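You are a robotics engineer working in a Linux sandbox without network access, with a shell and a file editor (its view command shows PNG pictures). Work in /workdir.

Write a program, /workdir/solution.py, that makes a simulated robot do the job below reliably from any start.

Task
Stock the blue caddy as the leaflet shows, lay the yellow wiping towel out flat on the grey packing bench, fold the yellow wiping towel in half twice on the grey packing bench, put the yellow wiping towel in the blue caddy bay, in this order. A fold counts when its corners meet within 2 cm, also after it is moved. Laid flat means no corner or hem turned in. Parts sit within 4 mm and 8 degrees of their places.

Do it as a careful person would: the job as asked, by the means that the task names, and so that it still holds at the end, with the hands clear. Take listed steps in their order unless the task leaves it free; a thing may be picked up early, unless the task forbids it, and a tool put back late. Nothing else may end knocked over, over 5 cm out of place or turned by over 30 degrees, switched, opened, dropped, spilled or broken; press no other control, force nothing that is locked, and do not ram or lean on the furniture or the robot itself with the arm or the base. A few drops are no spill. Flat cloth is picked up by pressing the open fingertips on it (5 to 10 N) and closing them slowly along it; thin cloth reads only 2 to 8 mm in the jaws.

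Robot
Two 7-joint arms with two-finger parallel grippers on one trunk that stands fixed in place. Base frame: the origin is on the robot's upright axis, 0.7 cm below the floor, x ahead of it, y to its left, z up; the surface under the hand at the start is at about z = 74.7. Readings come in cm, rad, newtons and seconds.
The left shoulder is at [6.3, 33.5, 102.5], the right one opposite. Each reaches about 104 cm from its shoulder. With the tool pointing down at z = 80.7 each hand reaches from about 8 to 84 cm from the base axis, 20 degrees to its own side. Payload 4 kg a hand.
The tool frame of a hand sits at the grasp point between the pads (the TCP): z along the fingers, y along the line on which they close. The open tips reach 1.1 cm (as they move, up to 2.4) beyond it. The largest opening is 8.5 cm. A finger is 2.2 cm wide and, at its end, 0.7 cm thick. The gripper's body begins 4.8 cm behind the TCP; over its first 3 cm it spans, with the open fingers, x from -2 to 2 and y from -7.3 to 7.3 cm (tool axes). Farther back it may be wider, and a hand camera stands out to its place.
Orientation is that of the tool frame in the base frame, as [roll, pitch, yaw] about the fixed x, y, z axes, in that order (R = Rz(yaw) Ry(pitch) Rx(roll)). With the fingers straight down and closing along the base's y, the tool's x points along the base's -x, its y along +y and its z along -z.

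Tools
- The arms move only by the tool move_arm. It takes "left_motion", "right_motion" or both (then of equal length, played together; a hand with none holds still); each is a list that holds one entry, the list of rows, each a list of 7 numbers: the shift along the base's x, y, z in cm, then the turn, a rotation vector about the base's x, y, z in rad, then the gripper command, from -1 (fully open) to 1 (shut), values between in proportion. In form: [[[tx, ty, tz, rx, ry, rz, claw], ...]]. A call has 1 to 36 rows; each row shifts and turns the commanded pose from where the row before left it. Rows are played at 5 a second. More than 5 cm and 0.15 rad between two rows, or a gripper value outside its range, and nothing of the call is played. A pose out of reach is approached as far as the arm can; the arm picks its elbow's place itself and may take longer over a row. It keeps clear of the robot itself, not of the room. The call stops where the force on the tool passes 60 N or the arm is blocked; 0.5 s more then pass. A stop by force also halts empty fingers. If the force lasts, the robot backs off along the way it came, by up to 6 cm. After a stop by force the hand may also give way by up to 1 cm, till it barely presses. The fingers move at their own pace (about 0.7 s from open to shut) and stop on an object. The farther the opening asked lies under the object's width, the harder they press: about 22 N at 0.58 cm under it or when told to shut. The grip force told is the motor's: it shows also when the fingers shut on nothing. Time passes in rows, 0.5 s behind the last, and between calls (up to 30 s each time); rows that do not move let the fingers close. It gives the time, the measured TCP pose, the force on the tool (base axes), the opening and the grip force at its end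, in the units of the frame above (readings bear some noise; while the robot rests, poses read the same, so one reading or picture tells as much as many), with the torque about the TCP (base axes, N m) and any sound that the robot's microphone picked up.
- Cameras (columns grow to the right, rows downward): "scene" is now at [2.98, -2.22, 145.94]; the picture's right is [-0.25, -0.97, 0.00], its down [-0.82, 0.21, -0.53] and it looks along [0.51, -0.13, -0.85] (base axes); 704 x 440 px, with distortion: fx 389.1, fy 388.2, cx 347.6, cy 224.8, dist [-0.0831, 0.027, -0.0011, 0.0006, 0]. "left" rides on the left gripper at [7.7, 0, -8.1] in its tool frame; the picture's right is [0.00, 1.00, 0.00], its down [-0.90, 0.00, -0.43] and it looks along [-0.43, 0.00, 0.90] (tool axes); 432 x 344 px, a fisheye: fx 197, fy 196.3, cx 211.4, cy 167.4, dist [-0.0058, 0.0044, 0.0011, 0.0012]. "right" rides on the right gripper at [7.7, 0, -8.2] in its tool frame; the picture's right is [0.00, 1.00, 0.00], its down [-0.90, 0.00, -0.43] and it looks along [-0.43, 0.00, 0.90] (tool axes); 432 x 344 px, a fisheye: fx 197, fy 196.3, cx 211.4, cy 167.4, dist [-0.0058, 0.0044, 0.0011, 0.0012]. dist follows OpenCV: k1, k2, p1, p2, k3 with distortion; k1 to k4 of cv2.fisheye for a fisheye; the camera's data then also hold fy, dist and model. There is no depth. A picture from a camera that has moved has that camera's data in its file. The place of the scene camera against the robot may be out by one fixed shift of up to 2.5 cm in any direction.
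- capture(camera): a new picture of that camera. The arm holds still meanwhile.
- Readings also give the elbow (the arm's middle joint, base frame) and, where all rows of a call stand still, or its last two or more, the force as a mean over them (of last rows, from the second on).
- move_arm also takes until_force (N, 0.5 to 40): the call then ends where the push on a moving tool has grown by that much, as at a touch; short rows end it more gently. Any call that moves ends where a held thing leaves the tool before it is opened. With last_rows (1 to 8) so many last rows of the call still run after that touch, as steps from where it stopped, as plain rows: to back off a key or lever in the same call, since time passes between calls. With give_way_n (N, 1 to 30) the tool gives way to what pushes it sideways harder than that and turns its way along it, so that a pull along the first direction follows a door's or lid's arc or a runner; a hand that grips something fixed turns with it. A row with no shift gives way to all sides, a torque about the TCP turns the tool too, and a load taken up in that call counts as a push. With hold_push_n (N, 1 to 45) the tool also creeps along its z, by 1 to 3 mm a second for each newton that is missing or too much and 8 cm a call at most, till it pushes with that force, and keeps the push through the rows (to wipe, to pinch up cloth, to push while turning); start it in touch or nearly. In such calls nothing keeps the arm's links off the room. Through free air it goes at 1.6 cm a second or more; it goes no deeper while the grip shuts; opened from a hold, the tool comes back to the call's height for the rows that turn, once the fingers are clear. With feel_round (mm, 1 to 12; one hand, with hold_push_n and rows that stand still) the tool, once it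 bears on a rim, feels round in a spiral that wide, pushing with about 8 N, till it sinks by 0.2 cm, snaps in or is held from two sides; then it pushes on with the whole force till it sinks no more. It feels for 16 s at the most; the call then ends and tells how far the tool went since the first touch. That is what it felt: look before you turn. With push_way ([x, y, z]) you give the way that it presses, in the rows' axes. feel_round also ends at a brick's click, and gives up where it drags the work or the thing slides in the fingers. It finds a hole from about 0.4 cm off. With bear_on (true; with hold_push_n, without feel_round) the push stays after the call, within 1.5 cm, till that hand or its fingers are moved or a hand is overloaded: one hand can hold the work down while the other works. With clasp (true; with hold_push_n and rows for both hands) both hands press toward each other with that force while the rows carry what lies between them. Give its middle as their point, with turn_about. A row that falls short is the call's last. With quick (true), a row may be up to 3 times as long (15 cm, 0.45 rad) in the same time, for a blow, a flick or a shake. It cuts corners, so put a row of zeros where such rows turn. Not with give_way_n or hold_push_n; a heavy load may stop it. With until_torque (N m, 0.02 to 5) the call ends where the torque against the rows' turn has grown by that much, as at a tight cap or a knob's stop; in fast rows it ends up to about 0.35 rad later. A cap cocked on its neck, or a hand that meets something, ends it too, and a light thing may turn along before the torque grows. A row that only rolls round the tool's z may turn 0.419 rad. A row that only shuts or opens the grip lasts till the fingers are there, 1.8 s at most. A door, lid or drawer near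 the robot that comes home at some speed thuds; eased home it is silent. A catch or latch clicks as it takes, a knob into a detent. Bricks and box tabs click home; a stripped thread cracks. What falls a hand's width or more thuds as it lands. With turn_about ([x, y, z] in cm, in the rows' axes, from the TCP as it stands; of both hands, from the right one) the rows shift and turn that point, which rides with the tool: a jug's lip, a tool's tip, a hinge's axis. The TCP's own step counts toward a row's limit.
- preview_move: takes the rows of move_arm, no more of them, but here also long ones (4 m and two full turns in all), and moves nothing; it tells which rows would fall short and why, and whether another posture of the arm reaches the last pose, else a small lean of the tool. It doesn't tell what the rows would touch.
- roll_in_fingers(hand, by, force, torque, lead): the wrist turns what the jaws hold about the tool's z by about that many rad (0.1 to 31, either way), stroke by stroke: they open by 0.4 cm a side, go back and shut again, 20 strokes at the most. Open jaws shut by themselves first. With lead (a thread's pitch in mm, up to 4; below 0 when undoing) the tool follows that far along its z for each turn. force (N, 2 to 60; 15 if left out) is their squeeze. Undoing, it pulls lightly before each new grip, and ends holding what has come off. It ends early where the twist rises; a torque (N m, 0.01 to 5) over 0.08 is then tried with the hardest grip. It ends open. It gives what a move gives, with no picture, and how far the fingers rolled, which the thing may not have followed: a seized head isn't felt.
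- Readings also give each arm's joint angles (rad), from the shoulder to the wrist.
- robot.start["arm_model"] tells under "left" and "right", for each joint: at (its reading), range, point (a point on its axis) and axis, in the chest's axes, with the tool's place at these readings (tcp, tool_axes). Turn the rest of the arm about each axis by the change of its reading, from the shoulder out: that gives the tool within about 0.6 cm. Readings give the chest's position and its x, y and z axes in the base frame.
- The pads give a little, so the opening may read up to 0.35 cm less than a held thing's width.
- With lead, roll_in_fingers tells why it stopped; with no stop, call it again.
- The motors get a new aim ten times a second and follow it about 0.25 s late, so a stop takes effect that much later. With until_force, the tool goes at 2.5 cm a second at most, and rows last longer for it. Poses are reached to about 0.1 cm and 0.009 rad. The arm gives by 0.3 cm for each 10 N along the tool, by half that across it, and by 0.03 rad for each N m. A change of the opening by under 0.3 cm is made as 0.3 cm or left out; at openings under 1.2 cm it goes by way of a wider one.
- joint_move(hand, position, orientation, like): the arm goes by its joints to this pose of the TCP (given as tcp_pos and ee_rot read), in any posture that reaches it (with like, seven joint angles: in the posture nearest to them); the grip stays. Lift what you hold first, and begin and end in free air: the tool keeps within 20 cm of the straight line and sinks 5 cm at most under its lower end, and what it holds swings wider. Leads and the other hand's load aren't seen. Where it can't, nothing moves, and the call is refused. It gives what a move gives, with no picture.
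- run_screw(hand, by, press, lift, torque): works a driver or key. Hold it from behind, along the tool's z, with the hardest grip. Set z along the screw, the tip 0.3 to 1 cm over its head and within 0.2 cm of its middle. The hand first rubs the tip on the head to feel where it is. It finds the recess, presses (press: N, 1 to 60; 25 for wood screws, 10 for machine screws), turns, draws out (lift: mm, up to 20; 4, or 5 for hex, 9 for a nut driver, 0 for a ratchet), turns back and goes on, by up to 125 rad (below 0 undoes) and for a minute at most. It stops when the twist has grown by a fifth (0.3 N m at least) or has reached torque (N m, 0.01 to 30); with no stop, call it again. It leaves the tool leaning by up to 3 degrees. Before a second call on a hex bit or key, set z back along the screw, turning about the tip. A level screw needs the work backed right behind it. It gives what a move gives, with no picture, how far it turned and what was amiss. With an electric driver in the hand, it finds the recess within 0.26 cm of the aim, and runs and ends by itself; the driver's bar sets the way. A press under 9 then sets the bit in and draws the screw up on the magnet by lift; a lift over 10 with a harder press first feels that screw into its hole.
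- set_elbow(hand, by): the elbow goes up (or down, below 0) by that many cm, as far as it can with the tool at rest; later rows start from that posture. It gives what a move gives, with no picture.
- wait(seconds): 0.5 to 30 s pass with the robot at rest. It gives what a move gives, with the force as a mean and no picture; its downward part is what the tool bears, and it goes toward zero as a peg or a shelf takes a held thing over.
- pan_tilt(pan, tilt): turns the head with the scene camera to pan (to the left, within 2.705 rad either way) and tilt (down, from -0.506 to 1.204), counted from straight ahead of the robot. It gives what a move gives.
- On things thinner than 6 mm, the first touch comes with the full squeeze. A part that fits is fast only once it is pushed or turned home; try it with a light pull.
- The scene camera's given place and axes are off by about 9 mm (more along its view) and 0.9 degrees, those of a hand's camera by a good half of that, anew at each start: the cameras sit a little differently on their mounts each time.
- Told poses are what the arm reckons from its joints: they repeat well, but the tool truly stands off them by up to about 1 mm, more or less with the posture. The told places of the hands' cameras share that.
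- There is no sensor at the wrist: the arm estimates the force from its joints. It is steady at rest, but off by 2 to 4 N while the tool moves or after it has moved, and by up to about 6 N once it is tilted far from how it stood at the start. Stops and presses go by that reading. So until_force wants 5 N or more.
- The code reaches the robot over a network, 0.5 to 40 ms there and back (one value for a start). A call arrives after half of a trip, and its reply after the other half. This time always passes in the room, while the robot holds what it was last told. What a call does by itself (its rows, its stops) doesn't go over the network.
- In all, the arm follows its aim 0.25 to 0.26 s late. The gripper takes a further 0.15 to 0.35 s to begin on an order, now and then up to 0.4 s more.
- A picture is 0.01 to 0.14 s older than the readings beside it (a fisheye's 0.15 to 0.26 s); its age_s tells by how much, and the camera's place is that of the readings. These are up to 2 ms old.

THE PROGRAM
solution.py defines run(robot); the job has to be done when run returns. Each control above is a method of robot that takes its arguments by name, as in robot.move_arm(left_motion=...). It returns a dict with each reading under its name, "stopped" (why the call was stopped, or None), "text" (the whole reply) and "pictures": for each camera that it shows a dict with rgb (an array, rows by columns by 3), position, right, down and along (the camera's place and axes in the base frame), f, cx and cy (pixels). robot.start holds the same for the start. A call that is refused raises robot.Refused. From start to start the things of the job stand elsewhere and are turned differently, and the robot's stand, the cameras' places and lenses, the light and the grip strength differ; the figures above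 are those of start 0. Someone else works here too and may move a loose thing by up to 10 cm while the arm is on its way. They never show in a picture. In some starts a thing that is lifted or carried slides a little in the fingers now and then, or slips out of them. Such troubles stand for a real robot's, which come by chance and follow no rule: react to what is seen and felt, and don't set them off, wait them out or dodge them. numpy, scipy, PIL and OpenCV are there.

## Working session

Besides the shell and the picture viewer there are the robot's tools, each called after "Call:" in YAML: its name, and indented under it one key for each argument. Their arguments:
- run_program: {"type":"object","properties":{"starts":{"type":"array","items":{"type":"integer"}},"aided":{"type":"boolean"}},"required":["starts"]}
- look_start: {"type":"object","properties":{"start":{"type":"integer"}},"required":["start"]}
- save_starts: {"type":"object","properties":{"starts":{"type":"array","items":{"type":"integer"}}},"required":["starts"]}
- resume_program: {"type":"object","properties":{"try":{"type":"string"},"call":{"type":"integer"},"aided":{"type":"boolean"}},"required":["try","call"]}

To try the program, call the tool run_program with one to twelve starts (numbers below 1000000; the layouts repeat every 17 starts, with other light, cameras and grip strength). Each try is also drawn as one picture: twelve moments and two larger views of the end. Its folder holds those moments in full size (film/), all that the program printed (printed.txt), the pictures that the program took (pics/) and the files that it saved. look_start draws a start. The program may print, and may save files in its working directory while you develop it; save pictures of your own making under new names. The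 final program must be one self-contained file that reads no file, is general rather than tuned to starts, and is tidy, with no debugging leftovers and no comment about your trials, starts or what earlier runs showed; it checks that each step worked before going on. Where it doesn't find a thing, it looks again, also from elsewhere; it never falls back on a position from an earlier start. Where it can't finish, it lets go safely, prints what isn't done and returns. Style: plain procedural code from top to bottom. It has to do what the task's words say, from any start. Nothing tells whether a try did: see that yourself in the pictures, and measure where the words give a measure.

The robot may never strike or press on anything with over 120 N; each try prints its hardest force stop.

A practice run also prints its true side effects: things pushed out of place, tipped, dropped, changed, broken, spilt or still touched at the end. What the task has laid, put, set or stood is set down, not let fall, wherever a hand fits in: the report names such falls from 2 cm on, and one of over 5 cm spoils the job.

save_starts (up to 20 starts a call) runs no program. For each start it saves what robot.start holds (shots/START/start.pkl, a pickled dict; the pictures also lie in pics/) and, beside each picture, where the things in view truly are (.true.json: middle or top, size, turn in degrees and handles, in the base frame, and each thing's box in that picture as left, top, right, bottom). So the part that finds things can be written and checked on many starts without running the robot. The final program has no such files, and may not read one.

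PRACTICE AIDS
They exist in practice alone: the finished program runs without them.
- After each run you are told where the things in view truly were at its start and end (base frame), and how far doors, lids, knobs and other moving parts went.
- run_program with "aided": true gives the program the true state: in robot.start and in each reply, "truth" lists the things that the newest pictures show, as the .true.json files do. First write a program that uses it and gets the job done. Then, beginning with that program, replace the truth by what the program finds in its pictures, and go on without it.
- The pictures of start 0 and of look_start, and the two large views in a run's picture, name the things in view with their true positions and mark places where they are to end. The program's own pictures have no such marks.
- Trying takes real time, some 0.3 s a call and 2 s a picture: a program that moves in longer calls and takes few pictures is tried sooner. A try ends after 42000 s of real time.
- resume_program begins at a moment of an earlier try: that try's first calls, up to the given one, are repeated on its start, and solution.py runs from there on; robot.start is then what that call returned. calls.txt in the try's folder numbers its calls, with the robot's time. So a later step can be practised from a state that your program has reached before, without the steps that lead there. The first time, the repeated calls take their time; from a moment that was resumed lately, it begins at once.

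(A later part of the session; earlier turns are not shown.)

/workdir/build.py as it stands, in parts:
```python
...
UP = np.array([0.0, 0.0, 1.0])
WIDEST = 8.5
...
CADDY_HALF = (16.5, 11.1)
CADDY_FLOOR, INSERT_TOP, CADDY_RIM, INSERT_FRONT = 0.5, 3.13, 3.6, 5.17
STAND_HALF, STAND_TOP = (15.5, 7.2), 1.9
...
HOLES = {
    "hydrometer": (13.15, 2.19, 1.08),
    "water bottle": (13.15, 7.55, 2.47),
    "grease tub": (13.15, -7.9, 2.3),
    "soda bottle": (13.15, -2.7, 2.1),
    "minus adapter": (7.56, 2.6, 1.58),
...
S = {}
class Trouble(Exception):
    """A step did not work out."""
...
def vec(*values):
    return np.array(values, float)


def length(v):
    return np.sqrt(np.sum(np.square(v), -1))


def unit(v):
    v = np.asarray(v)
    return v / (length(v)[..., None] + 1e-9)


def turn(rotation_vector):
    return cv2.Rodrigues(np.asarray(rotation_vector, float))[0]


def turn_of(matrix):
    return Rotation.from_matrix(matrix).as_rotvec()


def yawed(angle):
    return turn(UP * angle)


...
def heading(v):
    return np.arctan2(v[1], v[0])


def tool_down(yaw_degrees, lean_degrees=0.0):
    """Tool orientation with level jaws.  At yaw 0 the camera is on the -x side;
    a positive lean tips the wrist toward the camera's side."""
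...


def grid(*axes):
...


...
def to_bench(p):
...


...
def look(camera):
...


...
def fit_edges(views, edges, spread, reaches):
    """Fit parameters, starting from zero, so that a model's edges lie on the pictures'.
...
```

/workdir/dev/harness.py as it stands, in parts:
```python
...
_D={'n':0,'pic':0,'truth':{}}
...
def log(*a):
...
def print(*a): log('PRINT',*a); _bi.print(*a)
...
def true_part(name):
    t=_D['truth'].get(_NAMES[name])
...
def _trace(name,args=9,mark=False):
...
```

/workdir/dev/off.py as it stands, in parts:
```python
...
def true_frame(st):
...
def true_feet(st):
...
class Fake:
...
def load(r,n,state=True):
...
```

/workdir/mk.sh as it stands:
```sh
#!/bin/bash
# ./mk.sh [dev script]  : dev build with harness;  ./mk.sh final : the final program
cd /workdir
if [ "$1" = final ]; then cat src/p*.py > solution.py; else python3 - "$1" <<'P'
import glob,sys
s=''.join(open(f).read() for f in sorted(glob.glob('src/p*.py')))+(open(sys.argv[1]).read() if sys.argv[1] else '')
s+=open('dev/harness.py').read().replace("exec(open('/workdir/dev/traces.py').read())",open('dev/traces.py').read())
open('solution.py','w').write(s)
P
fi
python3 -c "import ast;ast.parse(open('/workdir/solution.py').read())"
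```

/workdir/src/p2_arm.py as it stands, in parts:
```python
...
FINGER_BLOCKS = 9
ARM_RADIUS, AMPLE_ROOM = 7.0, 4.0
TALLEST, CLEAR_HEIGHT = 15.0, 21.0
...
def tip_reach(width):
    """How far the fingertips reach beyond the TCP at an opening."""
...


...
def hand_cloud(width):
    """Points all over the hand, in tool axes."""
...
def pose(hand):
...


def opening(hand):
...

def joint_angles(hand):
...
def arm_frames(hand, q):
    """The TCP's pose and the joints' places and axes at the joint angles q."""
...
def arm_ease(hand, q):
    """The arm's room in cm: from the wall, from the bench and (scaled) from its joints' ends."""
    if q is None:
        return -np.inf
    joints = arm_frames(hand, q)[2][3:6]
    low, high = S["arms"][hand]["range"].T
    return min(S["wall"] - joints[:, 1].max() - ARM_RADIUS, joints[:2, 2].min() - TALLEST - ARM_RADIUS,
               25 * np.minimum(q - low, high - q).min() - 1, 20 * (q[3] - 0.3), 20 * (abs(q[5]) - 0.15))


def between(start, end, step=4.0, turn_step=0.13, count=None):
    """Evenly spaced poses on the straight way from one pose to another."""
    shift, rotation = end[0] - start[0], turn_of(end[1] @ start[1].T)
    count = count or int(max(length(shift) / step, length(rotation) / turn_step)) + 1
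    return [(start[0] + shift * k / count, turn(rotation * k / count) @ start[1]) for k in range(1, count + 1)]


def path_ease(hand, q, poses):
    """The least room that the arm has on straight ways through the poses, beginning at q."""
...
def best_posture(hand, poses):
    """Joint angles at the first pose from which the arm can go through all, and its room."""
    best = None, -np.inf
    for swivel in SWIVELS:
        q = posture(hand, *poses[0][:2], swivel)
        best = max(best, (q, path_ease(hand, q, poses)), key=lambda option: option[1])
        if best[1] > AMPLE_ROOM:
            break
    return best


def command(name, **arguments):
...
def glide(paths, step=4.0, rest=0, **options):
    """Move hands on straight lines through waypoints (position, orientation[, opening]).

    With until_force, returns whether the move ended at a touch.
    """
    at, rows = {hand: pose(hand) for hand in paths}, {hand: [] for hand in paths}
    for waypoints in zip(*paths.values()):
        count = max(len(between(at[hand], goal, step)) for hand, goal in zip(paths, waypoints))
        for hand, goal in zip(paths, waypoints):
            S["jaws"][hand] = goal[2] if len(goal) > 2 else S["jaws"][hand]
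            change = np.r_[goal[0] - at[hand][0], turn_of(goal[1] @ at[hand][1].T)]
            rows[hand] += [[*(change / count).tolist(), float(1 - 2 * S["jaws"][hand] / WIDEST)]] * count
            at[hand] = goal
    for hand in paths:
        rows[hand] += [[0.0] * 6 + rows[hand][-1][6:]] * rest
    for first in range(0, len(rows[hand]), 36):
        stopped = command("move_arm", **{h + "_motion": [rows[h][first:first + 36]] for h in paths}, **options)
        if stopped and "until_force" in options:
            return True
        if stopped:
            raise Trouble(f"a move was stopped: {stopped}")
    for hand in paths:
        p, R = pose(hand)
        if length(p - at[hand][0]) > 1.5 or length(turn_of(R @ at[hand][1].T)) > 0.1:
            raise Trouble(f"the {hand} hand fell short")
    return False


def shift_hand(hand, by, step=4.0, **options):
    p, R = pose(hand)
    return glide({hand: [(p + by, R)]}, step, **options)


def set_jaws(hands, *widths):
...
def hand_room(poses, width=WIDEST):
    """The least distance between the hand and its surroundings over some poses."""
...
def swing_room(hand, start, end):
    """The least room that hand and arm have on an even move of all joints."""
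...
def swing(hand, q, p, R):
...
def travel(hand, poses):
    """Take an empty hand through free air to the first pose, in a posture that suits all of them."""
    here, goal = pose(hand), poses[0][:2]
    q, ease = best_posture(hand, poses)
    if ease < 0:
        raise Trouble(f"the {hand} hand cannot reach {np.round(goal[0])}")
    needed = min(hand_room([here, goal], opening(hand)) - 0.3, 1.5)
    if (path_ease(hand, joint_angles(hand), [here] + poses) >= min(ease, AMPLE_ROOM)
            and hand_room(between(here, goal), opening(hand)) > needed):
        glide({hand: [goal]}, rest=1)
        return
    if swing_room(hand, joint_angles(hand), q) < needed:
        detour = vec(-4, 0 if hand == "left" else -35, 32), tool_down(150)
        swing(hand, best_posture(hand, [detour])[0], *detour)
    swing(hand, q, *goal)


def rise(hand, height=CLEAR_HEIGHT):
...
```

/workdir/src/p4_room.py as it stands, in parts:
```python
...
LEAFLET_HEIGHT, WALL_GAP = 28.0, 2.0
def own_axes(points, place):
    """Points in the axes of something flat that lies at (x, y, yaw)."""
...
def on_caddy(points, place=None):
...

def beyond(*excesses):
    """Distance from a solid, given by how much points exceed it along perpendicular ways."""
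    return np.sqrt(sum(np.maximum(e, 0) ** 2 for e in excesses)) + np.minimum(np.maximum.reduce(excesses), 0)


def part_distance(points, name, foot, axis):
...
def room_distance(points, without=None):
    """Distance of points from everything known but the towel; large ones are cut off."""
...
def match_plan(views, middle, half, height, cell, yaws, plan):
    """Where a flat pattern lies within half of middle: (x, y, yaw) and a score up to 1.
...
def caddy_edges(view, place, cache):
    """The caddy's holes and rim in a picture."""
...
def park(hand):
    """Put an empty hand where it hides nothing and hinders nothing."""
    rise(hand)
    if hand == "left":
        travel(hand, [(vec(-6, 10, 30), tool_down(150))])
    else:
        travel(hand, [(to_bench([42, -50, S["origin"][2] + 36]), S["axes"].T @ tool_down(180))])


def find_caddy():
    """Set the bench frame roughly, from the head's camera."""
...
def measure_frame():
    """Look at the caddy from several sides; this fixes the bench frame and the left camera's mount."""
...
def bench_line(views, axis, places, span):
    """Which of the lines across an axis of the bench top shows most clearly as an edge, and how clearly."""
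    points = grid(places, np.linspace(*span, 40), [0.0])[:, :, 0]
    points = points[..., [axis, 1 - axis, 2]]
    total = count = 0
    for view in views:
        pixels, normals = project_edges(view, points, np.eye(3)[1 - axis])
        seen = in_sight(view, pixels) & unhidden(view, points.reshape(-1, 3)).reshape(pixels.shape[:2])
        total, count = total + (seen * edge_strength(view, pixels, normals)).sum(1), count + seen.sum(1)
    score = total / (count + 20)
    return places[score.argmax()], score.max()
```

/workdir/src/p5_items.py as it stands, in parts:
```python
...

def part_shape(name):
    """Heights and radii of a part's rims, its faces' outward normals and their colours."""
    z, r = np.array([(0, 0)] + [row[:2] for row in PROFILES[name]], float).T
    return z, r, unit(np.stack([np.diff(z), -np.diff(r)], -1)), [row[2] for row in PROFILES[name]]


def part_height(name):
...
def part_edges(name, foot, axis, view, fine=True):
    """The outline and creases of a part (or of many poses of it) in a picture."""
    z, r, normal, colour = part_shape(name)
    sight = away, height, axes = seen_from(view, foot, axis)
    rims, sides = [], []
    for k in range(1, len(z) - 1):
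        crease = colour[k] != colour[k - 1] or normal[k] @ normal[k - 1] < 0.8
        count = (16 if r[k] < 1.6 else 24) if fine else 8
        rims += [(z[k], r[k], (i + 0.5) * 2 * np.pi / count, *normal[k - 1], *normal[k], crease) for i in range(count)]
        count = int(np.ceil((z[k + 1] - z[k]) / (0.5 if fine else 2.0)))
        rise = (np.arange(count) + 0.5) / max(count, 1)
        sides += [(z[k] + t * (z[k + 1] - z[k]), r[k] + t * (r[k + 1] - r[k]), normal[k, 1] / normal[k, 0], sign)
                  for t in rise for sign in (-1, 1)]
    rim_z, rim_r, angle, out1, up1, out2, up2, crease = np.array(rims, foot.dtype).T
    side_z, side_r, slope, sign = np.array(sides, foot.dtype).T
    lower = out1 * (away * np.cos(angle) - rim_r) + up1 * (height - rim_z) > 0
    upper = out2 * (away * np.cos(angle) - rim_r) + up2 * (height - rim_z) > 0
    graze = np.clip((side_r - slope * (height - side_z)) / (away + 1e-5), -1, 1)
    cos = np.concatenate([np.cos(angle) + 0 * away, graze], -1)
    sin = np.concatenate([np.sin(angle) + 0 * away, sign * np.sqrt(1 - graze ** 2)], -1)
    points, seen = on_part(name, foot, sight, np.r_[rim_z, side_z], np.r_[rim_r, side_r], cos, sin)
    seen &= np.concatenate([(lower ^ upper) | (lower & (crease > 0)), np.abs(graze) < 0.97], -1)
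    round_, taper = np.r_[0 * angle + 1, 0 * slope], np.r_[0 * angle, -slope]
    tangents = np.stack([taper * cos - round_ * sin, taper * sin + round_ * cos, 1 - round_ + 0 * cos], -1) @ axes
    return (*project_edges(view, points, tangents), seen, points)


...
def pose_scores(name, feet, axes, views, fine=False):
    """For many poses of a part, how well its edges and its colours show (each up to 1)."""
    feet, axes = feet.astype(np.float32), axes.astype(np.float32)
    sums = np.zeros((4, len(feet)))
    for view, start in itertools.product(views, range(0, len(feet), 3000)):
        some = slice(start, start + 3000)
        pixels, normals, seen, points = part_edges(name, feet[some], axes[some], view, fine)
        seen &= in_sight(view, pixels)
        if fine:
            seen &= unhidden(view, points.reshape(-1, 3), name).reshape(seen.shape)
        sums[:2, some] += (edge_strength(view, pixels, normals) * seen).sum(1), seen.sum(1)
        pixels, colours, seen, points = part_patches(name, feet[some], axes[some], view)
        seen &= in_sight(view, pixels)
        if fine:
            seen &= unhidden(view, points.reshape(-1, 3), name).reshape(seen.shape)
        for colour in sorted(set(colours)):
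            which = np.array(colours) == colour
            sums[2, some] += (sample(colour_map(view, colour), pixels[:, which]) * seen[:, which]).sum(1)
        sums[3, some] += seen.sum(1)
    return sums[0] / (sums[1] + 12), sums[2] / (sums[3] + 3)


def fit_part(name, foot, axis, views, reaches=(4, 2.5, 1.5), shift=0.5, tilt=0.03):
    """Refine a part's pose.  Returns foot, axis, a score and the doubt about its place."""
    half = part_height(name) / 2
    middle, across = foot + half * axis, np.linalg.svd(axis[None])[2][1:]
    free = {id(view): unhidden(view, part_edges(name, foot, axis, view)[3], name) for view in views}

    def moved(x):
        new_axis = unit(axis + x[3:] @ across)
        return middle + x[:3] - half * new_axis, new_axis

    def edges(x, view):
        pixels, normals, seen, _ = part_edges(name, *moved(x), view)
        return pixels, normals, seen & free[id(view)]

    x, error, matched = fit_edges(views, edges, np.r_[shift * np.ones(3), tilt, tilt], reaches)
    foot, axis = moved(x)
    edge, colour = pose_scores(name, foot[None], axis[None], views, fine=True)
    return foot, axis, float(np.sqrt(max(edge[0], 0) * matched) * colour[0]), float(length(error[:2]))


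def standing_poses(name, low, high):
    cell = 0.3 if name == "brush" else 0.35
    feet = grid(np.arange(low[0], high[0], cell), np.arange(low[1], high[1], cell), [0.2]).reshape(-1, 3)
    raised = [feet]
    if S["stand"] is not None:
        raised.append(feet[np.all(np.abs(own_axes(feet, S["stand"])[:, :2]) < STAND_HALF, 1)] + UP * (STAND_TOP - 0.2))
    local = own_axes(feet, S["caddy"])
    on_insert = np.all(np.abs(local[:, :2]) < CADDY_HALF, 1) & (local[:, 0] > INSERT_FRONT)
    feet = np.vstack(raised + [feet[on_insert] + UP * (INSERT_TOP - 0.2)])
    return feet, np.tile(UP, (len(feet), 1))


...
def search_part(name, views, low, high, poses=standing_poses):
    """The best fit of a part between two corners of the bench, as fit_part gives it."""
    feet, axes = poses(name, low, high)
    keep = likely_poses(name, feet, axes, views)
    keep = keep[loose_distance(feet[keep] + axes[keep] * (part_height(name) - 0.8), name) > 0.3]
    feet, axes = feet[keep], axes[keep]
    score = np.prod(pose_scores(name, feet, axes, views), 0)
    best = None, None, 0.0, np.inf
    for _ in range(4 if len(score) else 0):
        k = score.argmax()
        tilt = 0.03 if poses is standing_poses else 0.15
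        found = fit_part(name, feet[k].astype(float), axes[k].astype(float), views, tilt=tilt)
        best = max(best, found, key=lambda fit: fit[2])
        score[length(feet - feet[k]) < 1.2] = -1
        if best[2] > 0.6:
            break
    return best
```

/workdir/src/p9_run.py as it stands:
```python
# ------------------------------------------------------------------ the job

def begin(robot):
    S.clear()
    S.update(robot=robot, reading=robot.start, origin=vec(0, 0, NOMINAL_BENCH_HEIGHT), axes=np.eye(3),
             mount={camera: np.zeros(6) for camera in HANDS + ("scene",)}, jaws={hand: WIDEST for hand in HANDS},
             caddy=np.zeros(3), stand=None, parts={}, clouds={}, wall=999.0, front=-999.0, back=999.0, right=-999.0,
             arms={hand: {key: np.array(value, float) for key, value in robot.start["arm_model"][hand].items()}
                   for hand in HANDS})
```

View /workdir/v/a.png

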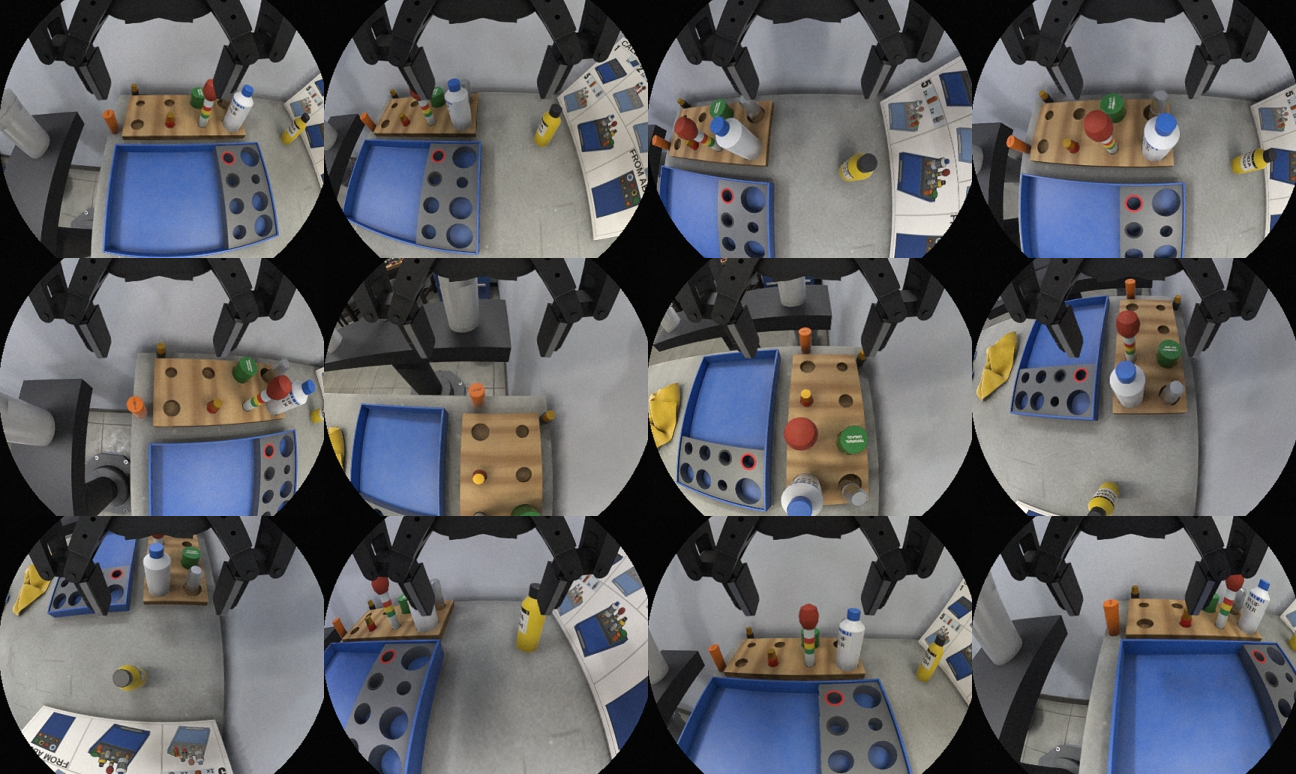

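```bash
cd /workdir && python3 - <<'E'
s=open('src/p2_arm.py').read()
a=s.index("    at, rows = {hand: pose(hand) for hand in paths}"); b=s.index("def shift_hand(")
s=s[:a]+'''    at, rows = {hand: pose(hand) for hand in paths}, {hand: [] for hand in paths}
    for waypoints in zip(*paths.values()):
        count = max(len(between(at[hand], goal, step)) for hand, goal in zip(paths, waypoints))
        shares = np.r_[0.3, 0.7, np.ones(count - 2), 0.7, 0.3] if count > 2 else np.ones(count)
        for hand, goal in zip(paths, waypoints):
            S["jaws"][hand] = goal[2] if len(goal) > 2 else S["jaws"][hand]
            change = np.r_[goal[0] - at[hand][0], turn_of(goal[1] @ at[hand][1].T)] / count
            rows[hand] += [np.r_[share * change, 1 - 2 * S["jaws"][hand] / WIDEST].tolist() for share in shares]
            at[hand] = goal
    for hand in paths:
        rows[hand] += [[0.0] * 6 + rows[hand][-1][6:]] * rest
    for first in range(0, len(rows[hand]), 36):
        stopped = command("move_arm", **{h + "_motion": [rows[h][first:first + 36]] for h in paths}, **options)
        if stopped and "as much as was asked" in stopped:
            return True
        if stopped:
            raise Trouble(f"a move was stopped: {stopped}")
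        if "out of reach" in S["reading"]["text"]:
            raise Trouble("a pose was out of reach")
    return False


'''+s[b:]
s=s.replace("turn_step=0.13, count=None)","turn_step=0.13)").replace("count = count or int(","count = int(")
s=s.replace('''    if (path_ease(hand, joint_angles(hand), [here] + poses) >= min(ease, AMPLE_ROOM)
            and hand_room(between(here, goal), opening(hand)) > needed):
        glide({hand: [goal]}, rest=1)
        return
    if swing_room(hand, joint_angles(hand), q) < needed:
        detour = vec(-4, 0 if hand == "left" else -35, 32), tool_down(150)
        swing(hand, best_posture(hand, [detour])[0], *detour)
    swing(hand, q, *goal)
''','''    if (path_ease(hand, joint_angles(hand), [here] + poses) >= min(ease, AMPLE_ROOM) - 0.5
            and hand_room(between(here, goal), opening(hand)) > needed):
        glide({hand: [goal]}, rest=1)
        return
    if swing_room(hand, joint_angles(hand), q) < min(needed, ease):
        detour = vec(-4, 0 if hand == "left" else -35, 32), tool_down(150)
        swing(hand, best_posture(hand, [detour])[0], *detour)
    swing(hand, q, *goal)
''')
s=s.replace('''        if best[1] > AMPLE_ROOM:''','''        if best[1] > AMPLE_ROOM + 1:''').replace("ARM_RADIUS, AMPLE_ROOM = 7.0, 4.0","ARM_RADIUS, AMPLE_ROOM = 6.5, 3.0")
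s=s.replace('''    joints = arm_frames(hand, q)[2][3:6]
''','''    joints = arm_frames(hand, q)[2][3:5]
''').replace("joints[:2, 2].min()","joints[:, 2].min()")
open('src/p2_arm.py','w').write(s)

s=open('src/p4_room.py').read()
s=s.replace('''"""Which of the lines across an axis of the bench top shows most clearly as an edge, and how clearly."""''','''"""The first of the lines across an axis of the bench top that shows as an edge."""''')
s=s.replace('''    return places[score.argmax()], score.max()
''','''    first = np.argmax(score >= 0.6 * score.max())
    return places[first + score[first:first + 5].argmax()]


def measure_bench(views):
    """Find the stand, the bench's front edge, the wall along its left edge and the leaflet's foot."""
    S["stand"], _ = match_plan(views, (5, 15), 25, STAND_TOP, 0.3, np.radians(np.arange(-30, 31, 2)), stand_plan)
    S["wall"] = bench_line(views, 1, S["stand"][1] + STAND_HALF[1] + np.arange(1, 25, 0.1), (-15, 35)) + WALL_GAP
    S["front"] = bench_line(views, 0, -CADDY_HALF[0] - np.arange(1.5, 20, 0.1), (-25, 25))
    S["back"] = bench_line(views, 0, CADDY_HALF[0] + np.arange(12, 45, 0.1), (-8, 25)) - 1.5


def refit_caddy(views):
    """Bring the caddy's place up to date; returns whether the views show it there."""
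    for reaches in ((3, 2, 1.5), (6, 4, 3, 2, 1.5)):
        place, cache = S["caddy"], {}
        if len(reaches) > 3:
            yaws = place[2] + np.radians(np.arange(-30, 31, 1.5))
            place, _ = match_plan(views, place, 15, 2.5, 0.4, yaws, caddy_plan)
        change, _, matched = fit_edges(views, lambda x, view: caddy_edges(view, place + x, cache),
                                       (0.5, 0.5, 0.02), reaches)
        if matched > 0.5:
            S["caddy"] = place + change
            for name in S["stocked"]:
                S["parts"][name] = seat(name), UP
            return True
    return False
''')
s=s.replace('''def beyond(''','''def seat(name):
    return on_caddy([*HOLES[name][:2], CADDY_FLOOR])


def beyond(''')
s=s.replace('''travel(hand, [(to_bench([42, -50, S["origin"][2] + 36]), S["axes"].T @ tool_down(180))])''','''travel(hand, [(to_bench([48, -42, S["origin"][2] + 34]), S["axes"].T @ tool_down(170))])''')
open('src/p4_room.py','w').write(s)

s=open('src/p5_items.py').read()
s=s.replace('''how well its edges and its colours show (each up to 1)."""''','''how well its edges and colours show (each up to 1), and on how many patches."""''')
s=s.replace("sums[2] / (sums[3] + 3)\n","sums[2] / (sums[3] + 3), sums[3]\n").replace("edge, colour = pose_scores","edge, colour, _ = pose_scores")
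s=s.replace('''    local = own_axes(feet, S["caddy"])
    on_insert = np.all(np.abs(local[:, :2]) < CADDY_HALF, 1) & (local[:, 0] > INSERT_FRONT)
    feet = np.vstack(raised + [feet[on_insert] + UP * (INSERT_TOP - 0.2)])''','''    feet = np.vstack(raised + [feet[over_insert(feet)] + UP * (INSERT_TOP - 0.2)])''')
s=s.replace('''def standing_poses(''','''def over_insert(points):
    local = own_axes(points, S["caddy"])
    return np.all(np.abs(local[..., :2]) < CADDY_HALF, -1) & (local[..., 0] > INSERT_FRONT)


def standing_poses(''')
s=s.replace('''    score = np.prod(pose_scores(name, feet, axes, views), 0)
''','''    # From above, an empty hole looks much like the grey brush.
    trust = np.where(over_insert(feet) & (name == "brush"), 0.5, 1.0)
    score = np.prod(pose_scores(name, feet, axes, views)[:2], 0) * trust
''').replace('''        found = fit_part(name, feet[k].astype(float), axes[k].astype(float), views, tilt=tilt)
        best = max(best, found, key=lambda fit: fit[2])''','''        foot, axis, merit, doubt = fit_part(name, feet[k].astype(float), axes[k].astype(float), views, tilt=tilt)
        best = max(best, (foot, axis, merit * trust[k], doubt), key=lambda fit: fit[2])''')
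s=s.rstrip('\n')+'''


def is_gone(name, views):
    """Whether the views show the place of a part well, but not the part."""
    foot, axis = S["parts"][name]
    patches = pose_scores(name, foot[None], axis[None], views, fine=True)[2][0]
    return patches >= 6 and fit_part(name, foot, axis, views, (3, 2), 0.2)[2] < GONE


def tour(stops):
    """Left-hand pictures from those of the (x, y, z, yaw, lean) that have room and are within reach."""
    views = []
    for x, y, z, yaw, lean in stops:
        stop = vec(x, y, z), tool_down(yaw, lean)
        if hand_room([stop]) > 1.0 and best_posture("left", [stop])[1] > 0:
            travel("left", [stop])
            views.append(look("left"))
    return views


def survey():
    """Look over the supplies and find the parts that are not yet stocked."""
    rise("left")
    set_jaws(["left"], WIDEST)
    S["parts"] = {name: S["parts"][name] for name in S["stocked"]}
    views = tour([(16, 4, 24, 100, 10), (-6, 4, 24, 90, 10)])
    refit_caddy(views)
    if S["stand"] is None:
        measure_bench(views)
    side, near, far = min(S["wall"] - 14, S["stand"][1]), S["front"] + 4, S["back"] - 15
    views += tour([(near, side - 1, 21, 90, -5), (near, side, 21, 180, 0), ((2 * near + far) / 3, side, 21, 180, 0),
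                   ((near + 2 * far) / 3, side, 21, 180, -10), (far, side, 21, 180, -15),
                   (far, side - 2, 21, 135, -10), (8, side - 1, 21, 100, -5)])
    for name in HOLES:
        if name not in S["stocked"]:
            foot, axis, score, _ = search_part(name, views, (S["front"] - 2, -14), (S["back"] + 1, S["wall"]))
            if score > FOUND:
                S["parts"][name] = foot, axis
    measure_bench(views)
    return views


'''
s=s.replace('''def part_shape(''','''FOUND, GONE = 0.2, 0.07


def part_shape(''')
open('src/p5_items.py','w').write(s)
s=open('src/p9_run.py').read()
s=s.replace("parts={}, clouds={}, wall","parts={}, stocked=[], clouds={},\n             wall")
open('src/p9_run.py','w').write(s)
E
cat > src/p6_stock.py <<'E'
# ------------------------------------------------------- stocking the caddy

# For each part: the height above its foot that the fingertips keep clear of, and its width above that.
GRIPS = {
    "hydrometer": (10.6, 3.6), "water bottle": (8.0, 4.8), "grease tub": (3.6, 4.4), "soda bottle": (6.0, 3.9),
    "minus adapter": (3.2, 1.7), "plus adapter": (3.2, 1.7), "fuse tube": (4.2, 2.6), "brush": (5.6, 2.7),
}
PAD = 1.1


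def tipped(axis):
    """The shortest turn from upright to an axis."""
    return turn(unit(np.cross(UP, axis)) * np.arccos(np.clip(axis[2], -1, 1)))


def make_hold(name, lean, aside=0.0):
    """A way of holding a part: its foot and axis in tool axes."""
    lowest, width = GRIPS[name]
    R = tool_down(0, lean)
    middle_of_pads = vec(aside, 0, lowest + PAD * (abs(R[0, 2]) + abs(R[2, 2])))
    return vec(0, 0, tip_reach(width) - PAD) - middle_of_pads @ R, UP @ R


def holding_pose(hold, place, yaw, lift=0.0):
    """The tool pose at which a held part is at, or above, a place (foot, axis)."""
    R = tipped(place[1]) @ tool_down(yaw, np.degrees(np.arctan2(-hold[1][0], -hold[1][2])))
    return place[0] - R @ hold[0] + lift * UP, R


def yaw_options(name, hold, place, gap):
    """Yaws at which the hand, opened by gap, has room round a part, each with a merit up to 1."""
    level = np.degrees(heading(place[1])) % 180
    yaws = np.arange(45, 316, 15) if place[1][2] > 0.95 else (level, level + 180)
    cloud = hand_cloud(GRIPS[name][1] + gap)
    wanted = np.clip(1.3 - 0.2 * cloud[:, 2], 0.8, 2.6)
    poses = [holding_pose(hold, place, yaw) for yaw in yaws]
    room = room_distance(np.array([p + cloud @ R.T for p, R in poses]), name)
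    return [(min(merit, 1.0), yaw) for merit, yaw in zip((room / wanted).min(1), yaws) if merit > 0.25]


def carry_path(name, hold, start, start_yaw, end, end_yaw):
    """Tool poses that take a held part from above one place to above another, no higher than needed."""
    z, r = part_shape(name)[:2]
    core = hold[0] + np.linspace(r.max() / 2, z[-1], 6)[:, None] * hold[1]
    cloud = np.vstack([core, hand_cloud(GRIPS[name][1])])
    girth = np.r_[r.max() * np.ones(len(core)), np.zeros(len(cloud) - len(core))]
    for height, turn_on_the_way in itertools.product((5.5, 8.0, 11.0, 14.0, 17.5), (True, False)):
        first, last = [(vec(*foot[:2], height), axis) for foot, axis in (start, end)]
        halfway = ((first[0] + last[0]) / 2 if turn_on_the_way else last[0]), unit(start[1] + end[1] + 0.01 * UP)
        poses = [holding_pose(hold, first, start_yaw), holding_pose(hold, halfway, (start_yaw + end_yaw) / 2),
                 holding_pose(hold, last, end_yaw)]
        if not turn_on_the_way:
            poses.insert(1, holding_pose(hold, (last[0], start[1]), start_yaw))
        way = [poses[0]] + [step for a, b in zip(poses, poses[1:]) for step in between(a, b, 1.5)]
        room = (room_distance(np.array([p + cloud @ R.T for p, R in way]), name) - girth).min(1)
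        by_wall = np.min(S["wall"] - (poses[0][0] + cloud @ poses[0][1].T)[:, 1] - girth)
        if room.min() > min(1.2, by_wall - 0.1):
            return poses
    return None


def plan_transfer(name, end):
    """How to take a part to a place: hold, yaws at both ends and all tool poses; or None."""
    start, choices = S["parts"][name], []
    upright = start[1][2] > 0.95
    for lean, aside in itertools.product(range(-48, 73, 8), (0.0,) if upright else (0.0, 0.4, -0.4, 0.8, -0.8)):
        hold = make_hold(name, lean, aside)
        if part_distance(hand_cloud(GRIPS[name][1] + 1.6), name, *hold).min() > 0.3:
            for (a, first), (b, last) in itertools.product(yaw_options(name, hold, start, 1.6),
                                                           yaw_options(name, hold, end, 1.0)):
                merit = min(a, b) + 0.4 * (a + b) - 0.004 * abs(lean - 8) - 0.3 * abs(aside)
                choices.append((merit - 0.001 * abs(first - last) - 0.0005 * abs(first - 150), lean, aside, first, last))
    reachable = {}
    for _, lean, aside, first, last in sorted(choices, reverse=True):
        hold = make_hold(name, lean, aside)
        ends = {(lean, first, 0): holding_pose(hold, start, first), (lean, last, 1): holding_pose(hold, end, last)}
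        for key, (p, R) in ends.items():
            if key not in reachable:
                reachable[key] = 3 * (best_posture("left", [(above(p), R), (p, R)])[1] > 1)
        if min(reachable[key] for key in ends) > 0:
            grip, release = ends.values()
            carry = carry_path(name, hold, start, first, end, last)
            poses = [(above(grip[0]), grip[1]), grip] + (carry or []) + [release, (above(release[0]), release[1])]
            if carry and best_posture("left", poses)[1] > 0.5:
                return hold, first, last, poses
            for key in ends:
                reachable[key] -= 1
    return None


def above(p):
    return vec(p[0], p[1], CLEAR_HEIGHT)


def settle(p, R):
    """Go to a pose that is near, exactly."""
    for _ in range(3):
        glide({"left": [(p, R)]}, step=1.5, rest=1)
        if length(pose("left")[0] - p) < 0.06:
            break


def seen_hold(name, hold, view):
    """How a held part lies in the fingers, and the score of that."""
    p, R = pose("left")
    slides = grid(np.arange(-1.0, 1.1, 0.2), np.arange(-2.0, 1.1, 0.2), np.arange(-0.4, 0.41, 0.04)).reshape(-1, 3)
    grip_height = GRIPS[name][0] + PAD
    across = np.cross([0, 1, 0], hold[1])
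    axes = np.cos(slides[:, 2:]) * hold[1] + np.sin(slides[:, 2:]) * across
    feet = hold[0] + slides[:, :1] * across + (slides[:, 1:2] + grip_height) * hold[1] - grip_height * axes
    edge, colour, _ = pose_scores(name, p + feet @ R.T, axes @ R.T, [view])
    best = np.argmax(edge * colour / (1 + 0.1 * length(slides * [1, 1, 5])))
    foot, axis, score, _ = fit_part(name, p + R @ feet[best], R @ axes[best], [view], (3, 2, 1.5), 0.2, 0.03)
    return (foot - p) @ R, axis @ R, score


def pick_up(name, hold, yaw, poses):
    """Grip a part after two fresh looks at it; returns how it lies in the fingers."""
    width = GRIPS[name][1]
    travel("left", poses)
    views = [look("left")]
    gone = [other for other, (foot, _) in S["parts"].items()
            if length(foot - S["parts"][name][0]) < 16 and is_gone(other, views)]
    if gone:
        raise Trouble(f"the {gone[0]} is not where it was")
    clear = part_height(name) - GRIPS[name][0] + 1.0 if S["parts"][name][1][2] > 0.95 else 5.0
    glide({"left": [holding_pose(hold, S["parts"][name], yaw, clear)]}, step=3.0, rest=1)
    views.append(look("left"))
    foot, axis, score, _ = fit_part(name, *S["parts"][name], views, (5, 3, 2, 1.5), vec(0.4, 0.4, 0.1), 0.01)
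    if score < FOUND / 2 or is_gone(name, views[1:]) or length(foot - S["parts"][name][0]) > 0.8:
        raise Trouble(f"the {name} is not where it was")
    S["parts"][name] = place = foot, (UP if axis[2] > 0.999 else axis)
    glide({"left": [(*holding_pose(hold, place, yaw, clear), width + 1.6)]}, rest=2)
    if glide({"left": [holding_pose(hold, place, yaw)]}, step=0.5, until_force=9):
        raise Trouble(f"the fingers met something on their way round the {name}")
    settle(*holding_pose(hold, place, yaw))
    set_jaws(["left"], width + 0.5, 0.0)
    if abs(opening("left") - width) > 0.6:
        raise Trouble(f"the fingers did not get the {name}")
    p, R = pose("left")
    return (place[0] - p) @ R * [1, 0, 1], unit(place[1] @ R * [1, 0, 1])


def insert(name, hold, yaw):
    """Lower a held part into its hole, feeling for the hole if the part lands on its rim."""
    depth = INSERT_TOP - CADDY_FLOOR
    rings = [(0.0, 0.0)] + [(radius, 2 * np.pi * k / count) for radius, count in ((0.18, 6), (0.36, 10))
                            for k in range(count)]
    for radius, angle in rings:
        place = seat(name) + radius * yawed(angle + np.radians(yaw))[:, 0], UP
        settle(*holding_pose(hold, place, yaw, depth + 0.6))
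        p, R = holding_pose(hold, place, yaw)
        glide({"left": [(p - 0.3 * UP, R)]}, step=0.25, until_force=6)
        if pose("left")[0][2] < p[2] + 0.8:
            return
        shift_hand("left", UP * (p[2] + depth + 0.6 - pose("left")[0][2]))
    raise Trouble(f"the {name} does not go into its hole")


def let_go(name):
    set_jaws(["left"], GRIPS[name][1] + 1.0)
    shift_hand("left", 3 * UP, step=1.0)
    glide({"left": [(above(pose("left")[0]), pose("left")[1])]})
    set_jaws(["left"], WIDEST)


def stock(name):
    plan = plan_transfer(name, (seat(name), UP))
    if plan is None:
        raise Trouble(f"there is no room to grip the {name}")
    hold, first, last, poses = plan
    hold = pick_up(name, hold, first, poses)
    del S["parts"][name]
    seen_hold(name, hold, look("left"))
    shift_hand("left", 2 * UP, step=0.7)
    glide({"left": poses[2:-2] + [holding_pose(hold, (seat(name), UP), last, 5.0)]}, step=3.0, rest=1)
    view = look("left")
    seen_hold(name, hold, view)
    refit_caddy([view])
    insert(name, hold, last)
    let_go(name)
    S["stocked"].append(name)
    S["parts"][name] = seat(name), UP
    fit_part(name, seat(name), UP, [look("left")])


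E
cat > t.py <<'E'
exec(open('dev/off.py').read())
V=[load('009_start16',n) for n in (9,10,13,14,15,16,17,11,12)]; S['stocked']=[]
measure_bench(V[:2]); print(S['wall'],S['front'],S['back'])
FT=true_feet(16)
for n in HOLES:
    t=time.time(); f,a,s,d=search_part(n,V,(-22,-13),(39,32)); S['parts'][n]=(f,a)
    print('  ',n,f-FT[n],a[:2],round(s,2),round(d,3),round(time.time()-t,1))
measure_bench(V); print(S['wall'],S['front'],S['back'],S['stand'],len(hand_cloud(4)))
for st in range(17):
    begin(Fake(st)); true_frame(st); S.update(wall=32.7,front=-19.5,back=39.4,stand=vec(-.5,21.5,0),parts={n:(f,UP) for n,f in true_feet(st).items()})
    out=[];t=time.time()
    for n in HOLES:
        pl=plan_transfer(n,(seat(n),UP))
        if pl:
            h,a,b,P=pl; c=hand_cloud(GRIPS[n][1]+1.6)
            out.append('%d/%d/%d:%.1f'%(np.degrees(np.arctan2(-h[1][0],-h[1][2])).round(),a,b,room_distance(P[1][0]+c@P[1][1].T,n).min()))
        else: out.append('NONE')
        S['parts'][n]=seat(n),UP
    print(st,*out,round(time.time()-t))
E
python3 t.py
```

```text
33.0 -29.50000000000001 38.899999999999956
   hydrometer [ 0.11 -0.03 -0.24] [-0.01 -0.  ] 0.39 0.024 1.2
   water bottle [ 0.1  -0.01 -0.21] [-0.01 -0.  ] 0.77 0.022 0.3
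   grease tub [ 0.04  0.   -0.31] [-0. -0.] 0.46 0.055 0.4
   soda bottle [ 0.04 -0.13 -0.14] [-0.01  0.  ] 0.57 0.028 0.7
   minus adapter [-0.03 -0.03 -0.28] [0.01 0.01] 0.37 0.057 0.6
   plus adapter [ 0.06 -0.07 -0.25] [-0. -0.] 0.34 0.056 0.6
   fuse tube [ 0.06 -0.06 -0.2 ] [-0.01 -0.  ] 0.61 0.052 0.2
   brush [ 0.02  0.04 -0.26] [-0. -0.] 0.47 0.039 2.6
33.6 -20.3 38.49999999999996 [-0.5 21.2  0. ] 818
0 8/150/150:5.1 8/255/255:2.9 16/60/60:1.9 16/105/105:3.9 32/90/45:1.5 -16/255/195:1.3 0/180/180:3.5 16/45/45:3.0 2
1 8/150/150:3.5 8/255/255:3.0 -8/165/135:2.8 16/60/75:4.9 32/45/45:1.9 -16/165/165:1.9 8/150/195:2.3 16/105/45:3.9 2
2 40/60/60:1.7 -24/165/120:2.8 8/105/315:2.5 16/135/105:3.0 32/90/45:1.5 -16/165/165:1.9 8/180/195:2.3 16/45/45:4.4 4
3 -24/165/165:4.2 8/255/255:3.0 16/60/60:1.8 16/75/75:3.3 32/90/45:0.7 -16/285/195:1.4 8/135/195:2.6 16/45/45:4.4 4
4 8/150/150:3.5 8/255/255:3.4 8/45/315:2.5 16/105/105:3.7 48/75/45:1.8 -16/90/150:2.7 8/135/195:2.6 16/45/45:4.4 3
5 32/90/90:2.7 8/255/255:3.0 8/120/315:2.5 -16/240/255:3.1 32/120/45:1.1 -16/165/165:1.9 8/180/195:2.0 16/45/45:3.0 3
6 16/120/120:3.0 8/255/255:3.0 16/60/60:3.0 16/105/105:4.0 24/105/45:1.4 -16/165/165:1.9 0/180/180:4.3 16/105/45:3.9 2
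7 16/120/120:3.1 8/255/255:3.1 -8/135/135:3.3 16/105/105:3.9 32/105/45:0.7 40/90/45:0.8 8/150/195:2.4 16/60/45:4.4 2
8 8/150/150:2.8 8/255/255:3.1 -16/210/240:3.9 16/105/105:3.9 -24/180/180:3.3 -16/120/150:1.4 48/90/45:1.1 16/60/45:3.5 3
9 -16/180/180:3.2 8/255/255:3.0 8/120/315:2.5 40/45/45:2.6 32/90/45:0.7 -16/165/165:1.9 24/90/45:1.4 16/60/45:4.0 4
10 8/150/150:4.6 -24/210/120:2.8 8/105/315:2.3 16/135/105:3.2 32/105/45:0.9 -16/105/150:2.5 8/120/195:2.8 16/105/45:3.9 2
11 8/150/150:6.1 -16/135/120:3.5 8/135/315:2.5 16/105/105:3.6 -40/285/225:0.8 -24/270/210:1.9 8/135/195:2.9 16/45/45:4.3 3
12 8/90/90:2.8 8/255/255:3.2 16/45/60:3.9 16/105/105:4.0 32/90/45:1.6 -16/165/165:1.9 8/105/195:3.0 16/90/45:3.9 3
13 8/150/150:6.1 -32/180/135:2.3 8/120/315:2.5 16/105/105:2.1 24/75/45:1.2 -16/165/165:2.1 8/120/195:2.8 16/45/45:4.4 2
14 8/150/150:6.1 8/255/255:1.8 8/120/315:2.5 16/105/105:4.6 24/90/45:0.6 24/150/315:1.4 8/120/195:2.8 24/135/45:4.0 3
15 8/60/60:2.1 -16/150/120:4.0 8/120/315:2.5 40/45/45:2.1 -24/270/210:1.5 -40/225/225:2.9 48/105/45:0.6 16/45/45:2.6 4
16 8/150/150:3.5 8/255/255:3.1 8/135/315:2.4 24/45/60:4.3 32/105/45:0.6 -16/165/165:1.9 8/195/195:2.6 16/45/45:3.9 2
```

```bash
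cd /workdir && python3 - <<'E'
s=open('src/p6_stock.py').read()
s=s.replace("np.clip(1.3 - 0.2 * cloud[:, 2], 0.8, 2.6)","np.clip(1.0 - 0.15 * cloud[:, 2], 0.7, 2.0)").replace("if merit > 0.25","if merit > 0.3")
open('src/p6_stock.py','w').write(s)
s=open('src/p4_room.py').read()
s=s.replace("score >= 0.6 * score.max()","score >= 0.4 * score.max()")
open('src/p4_room.py','w').write(s)
E
cat > dev/d2.py <<'E'
_mb=measure_bench
def measure_bench(v):
    _mb(v); log('BENCH',S['wall'],S['front'],S['back'],S['stand']); S.update(wall=32.7,front=-19.5,back=39)
def dev_run(robot):
    begin(robot); find_caddy(); park("right"); measure_frame(); survey()
    c=_D['truth']['blue call-out caddy']; log('FRAME',to_bench([*c['centre'][:2],c['foot_top_z'][0]]),S['mount']['left'])
    for name in HOLES:
        for k in range(2):
            try: stock(name); log('TRUE',name,true_part(name),seat(name)); break
            except Trouble as e:
                look('left'); look('scene'); log('TRUE',name,true_part(name))
                if S['jaws']['left']==0 and opening('left')>1: return
                survey()
                if name not in S['parts']: return
    park("left"); look("scene")
_sh=seen_hold
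def seen_hold(name,hold,view):
    r=_sh(name,hold,view); p,R=pose('left'); t=true_part(name)
    log('HOLD',name,'dfoot',R@(r[0]-hold[0]),'daxis',R@(r[1]-hold[1]),'score',r[2],'true dmid',t[0]-p-R@(hold[0]+hold[1]*part_height(name)/2),t[1],'w',opening('left')); return r
E
cat > dev/traces.py <<'E'
for _n,_a in (('search_part',1),('measure_frame',0),('pick_up',1),('insert',1)): _trace(_n,_a)
for _n in ('stock','survey'): _trace(_n,1,True)
_rc=refit_caddy
def refit_caddy(v):
    r=_rc(v); log(' = caddy',r,S['caddy']); return r
E
./mk.sh dev/d2.py
```

```text
(no output)
```

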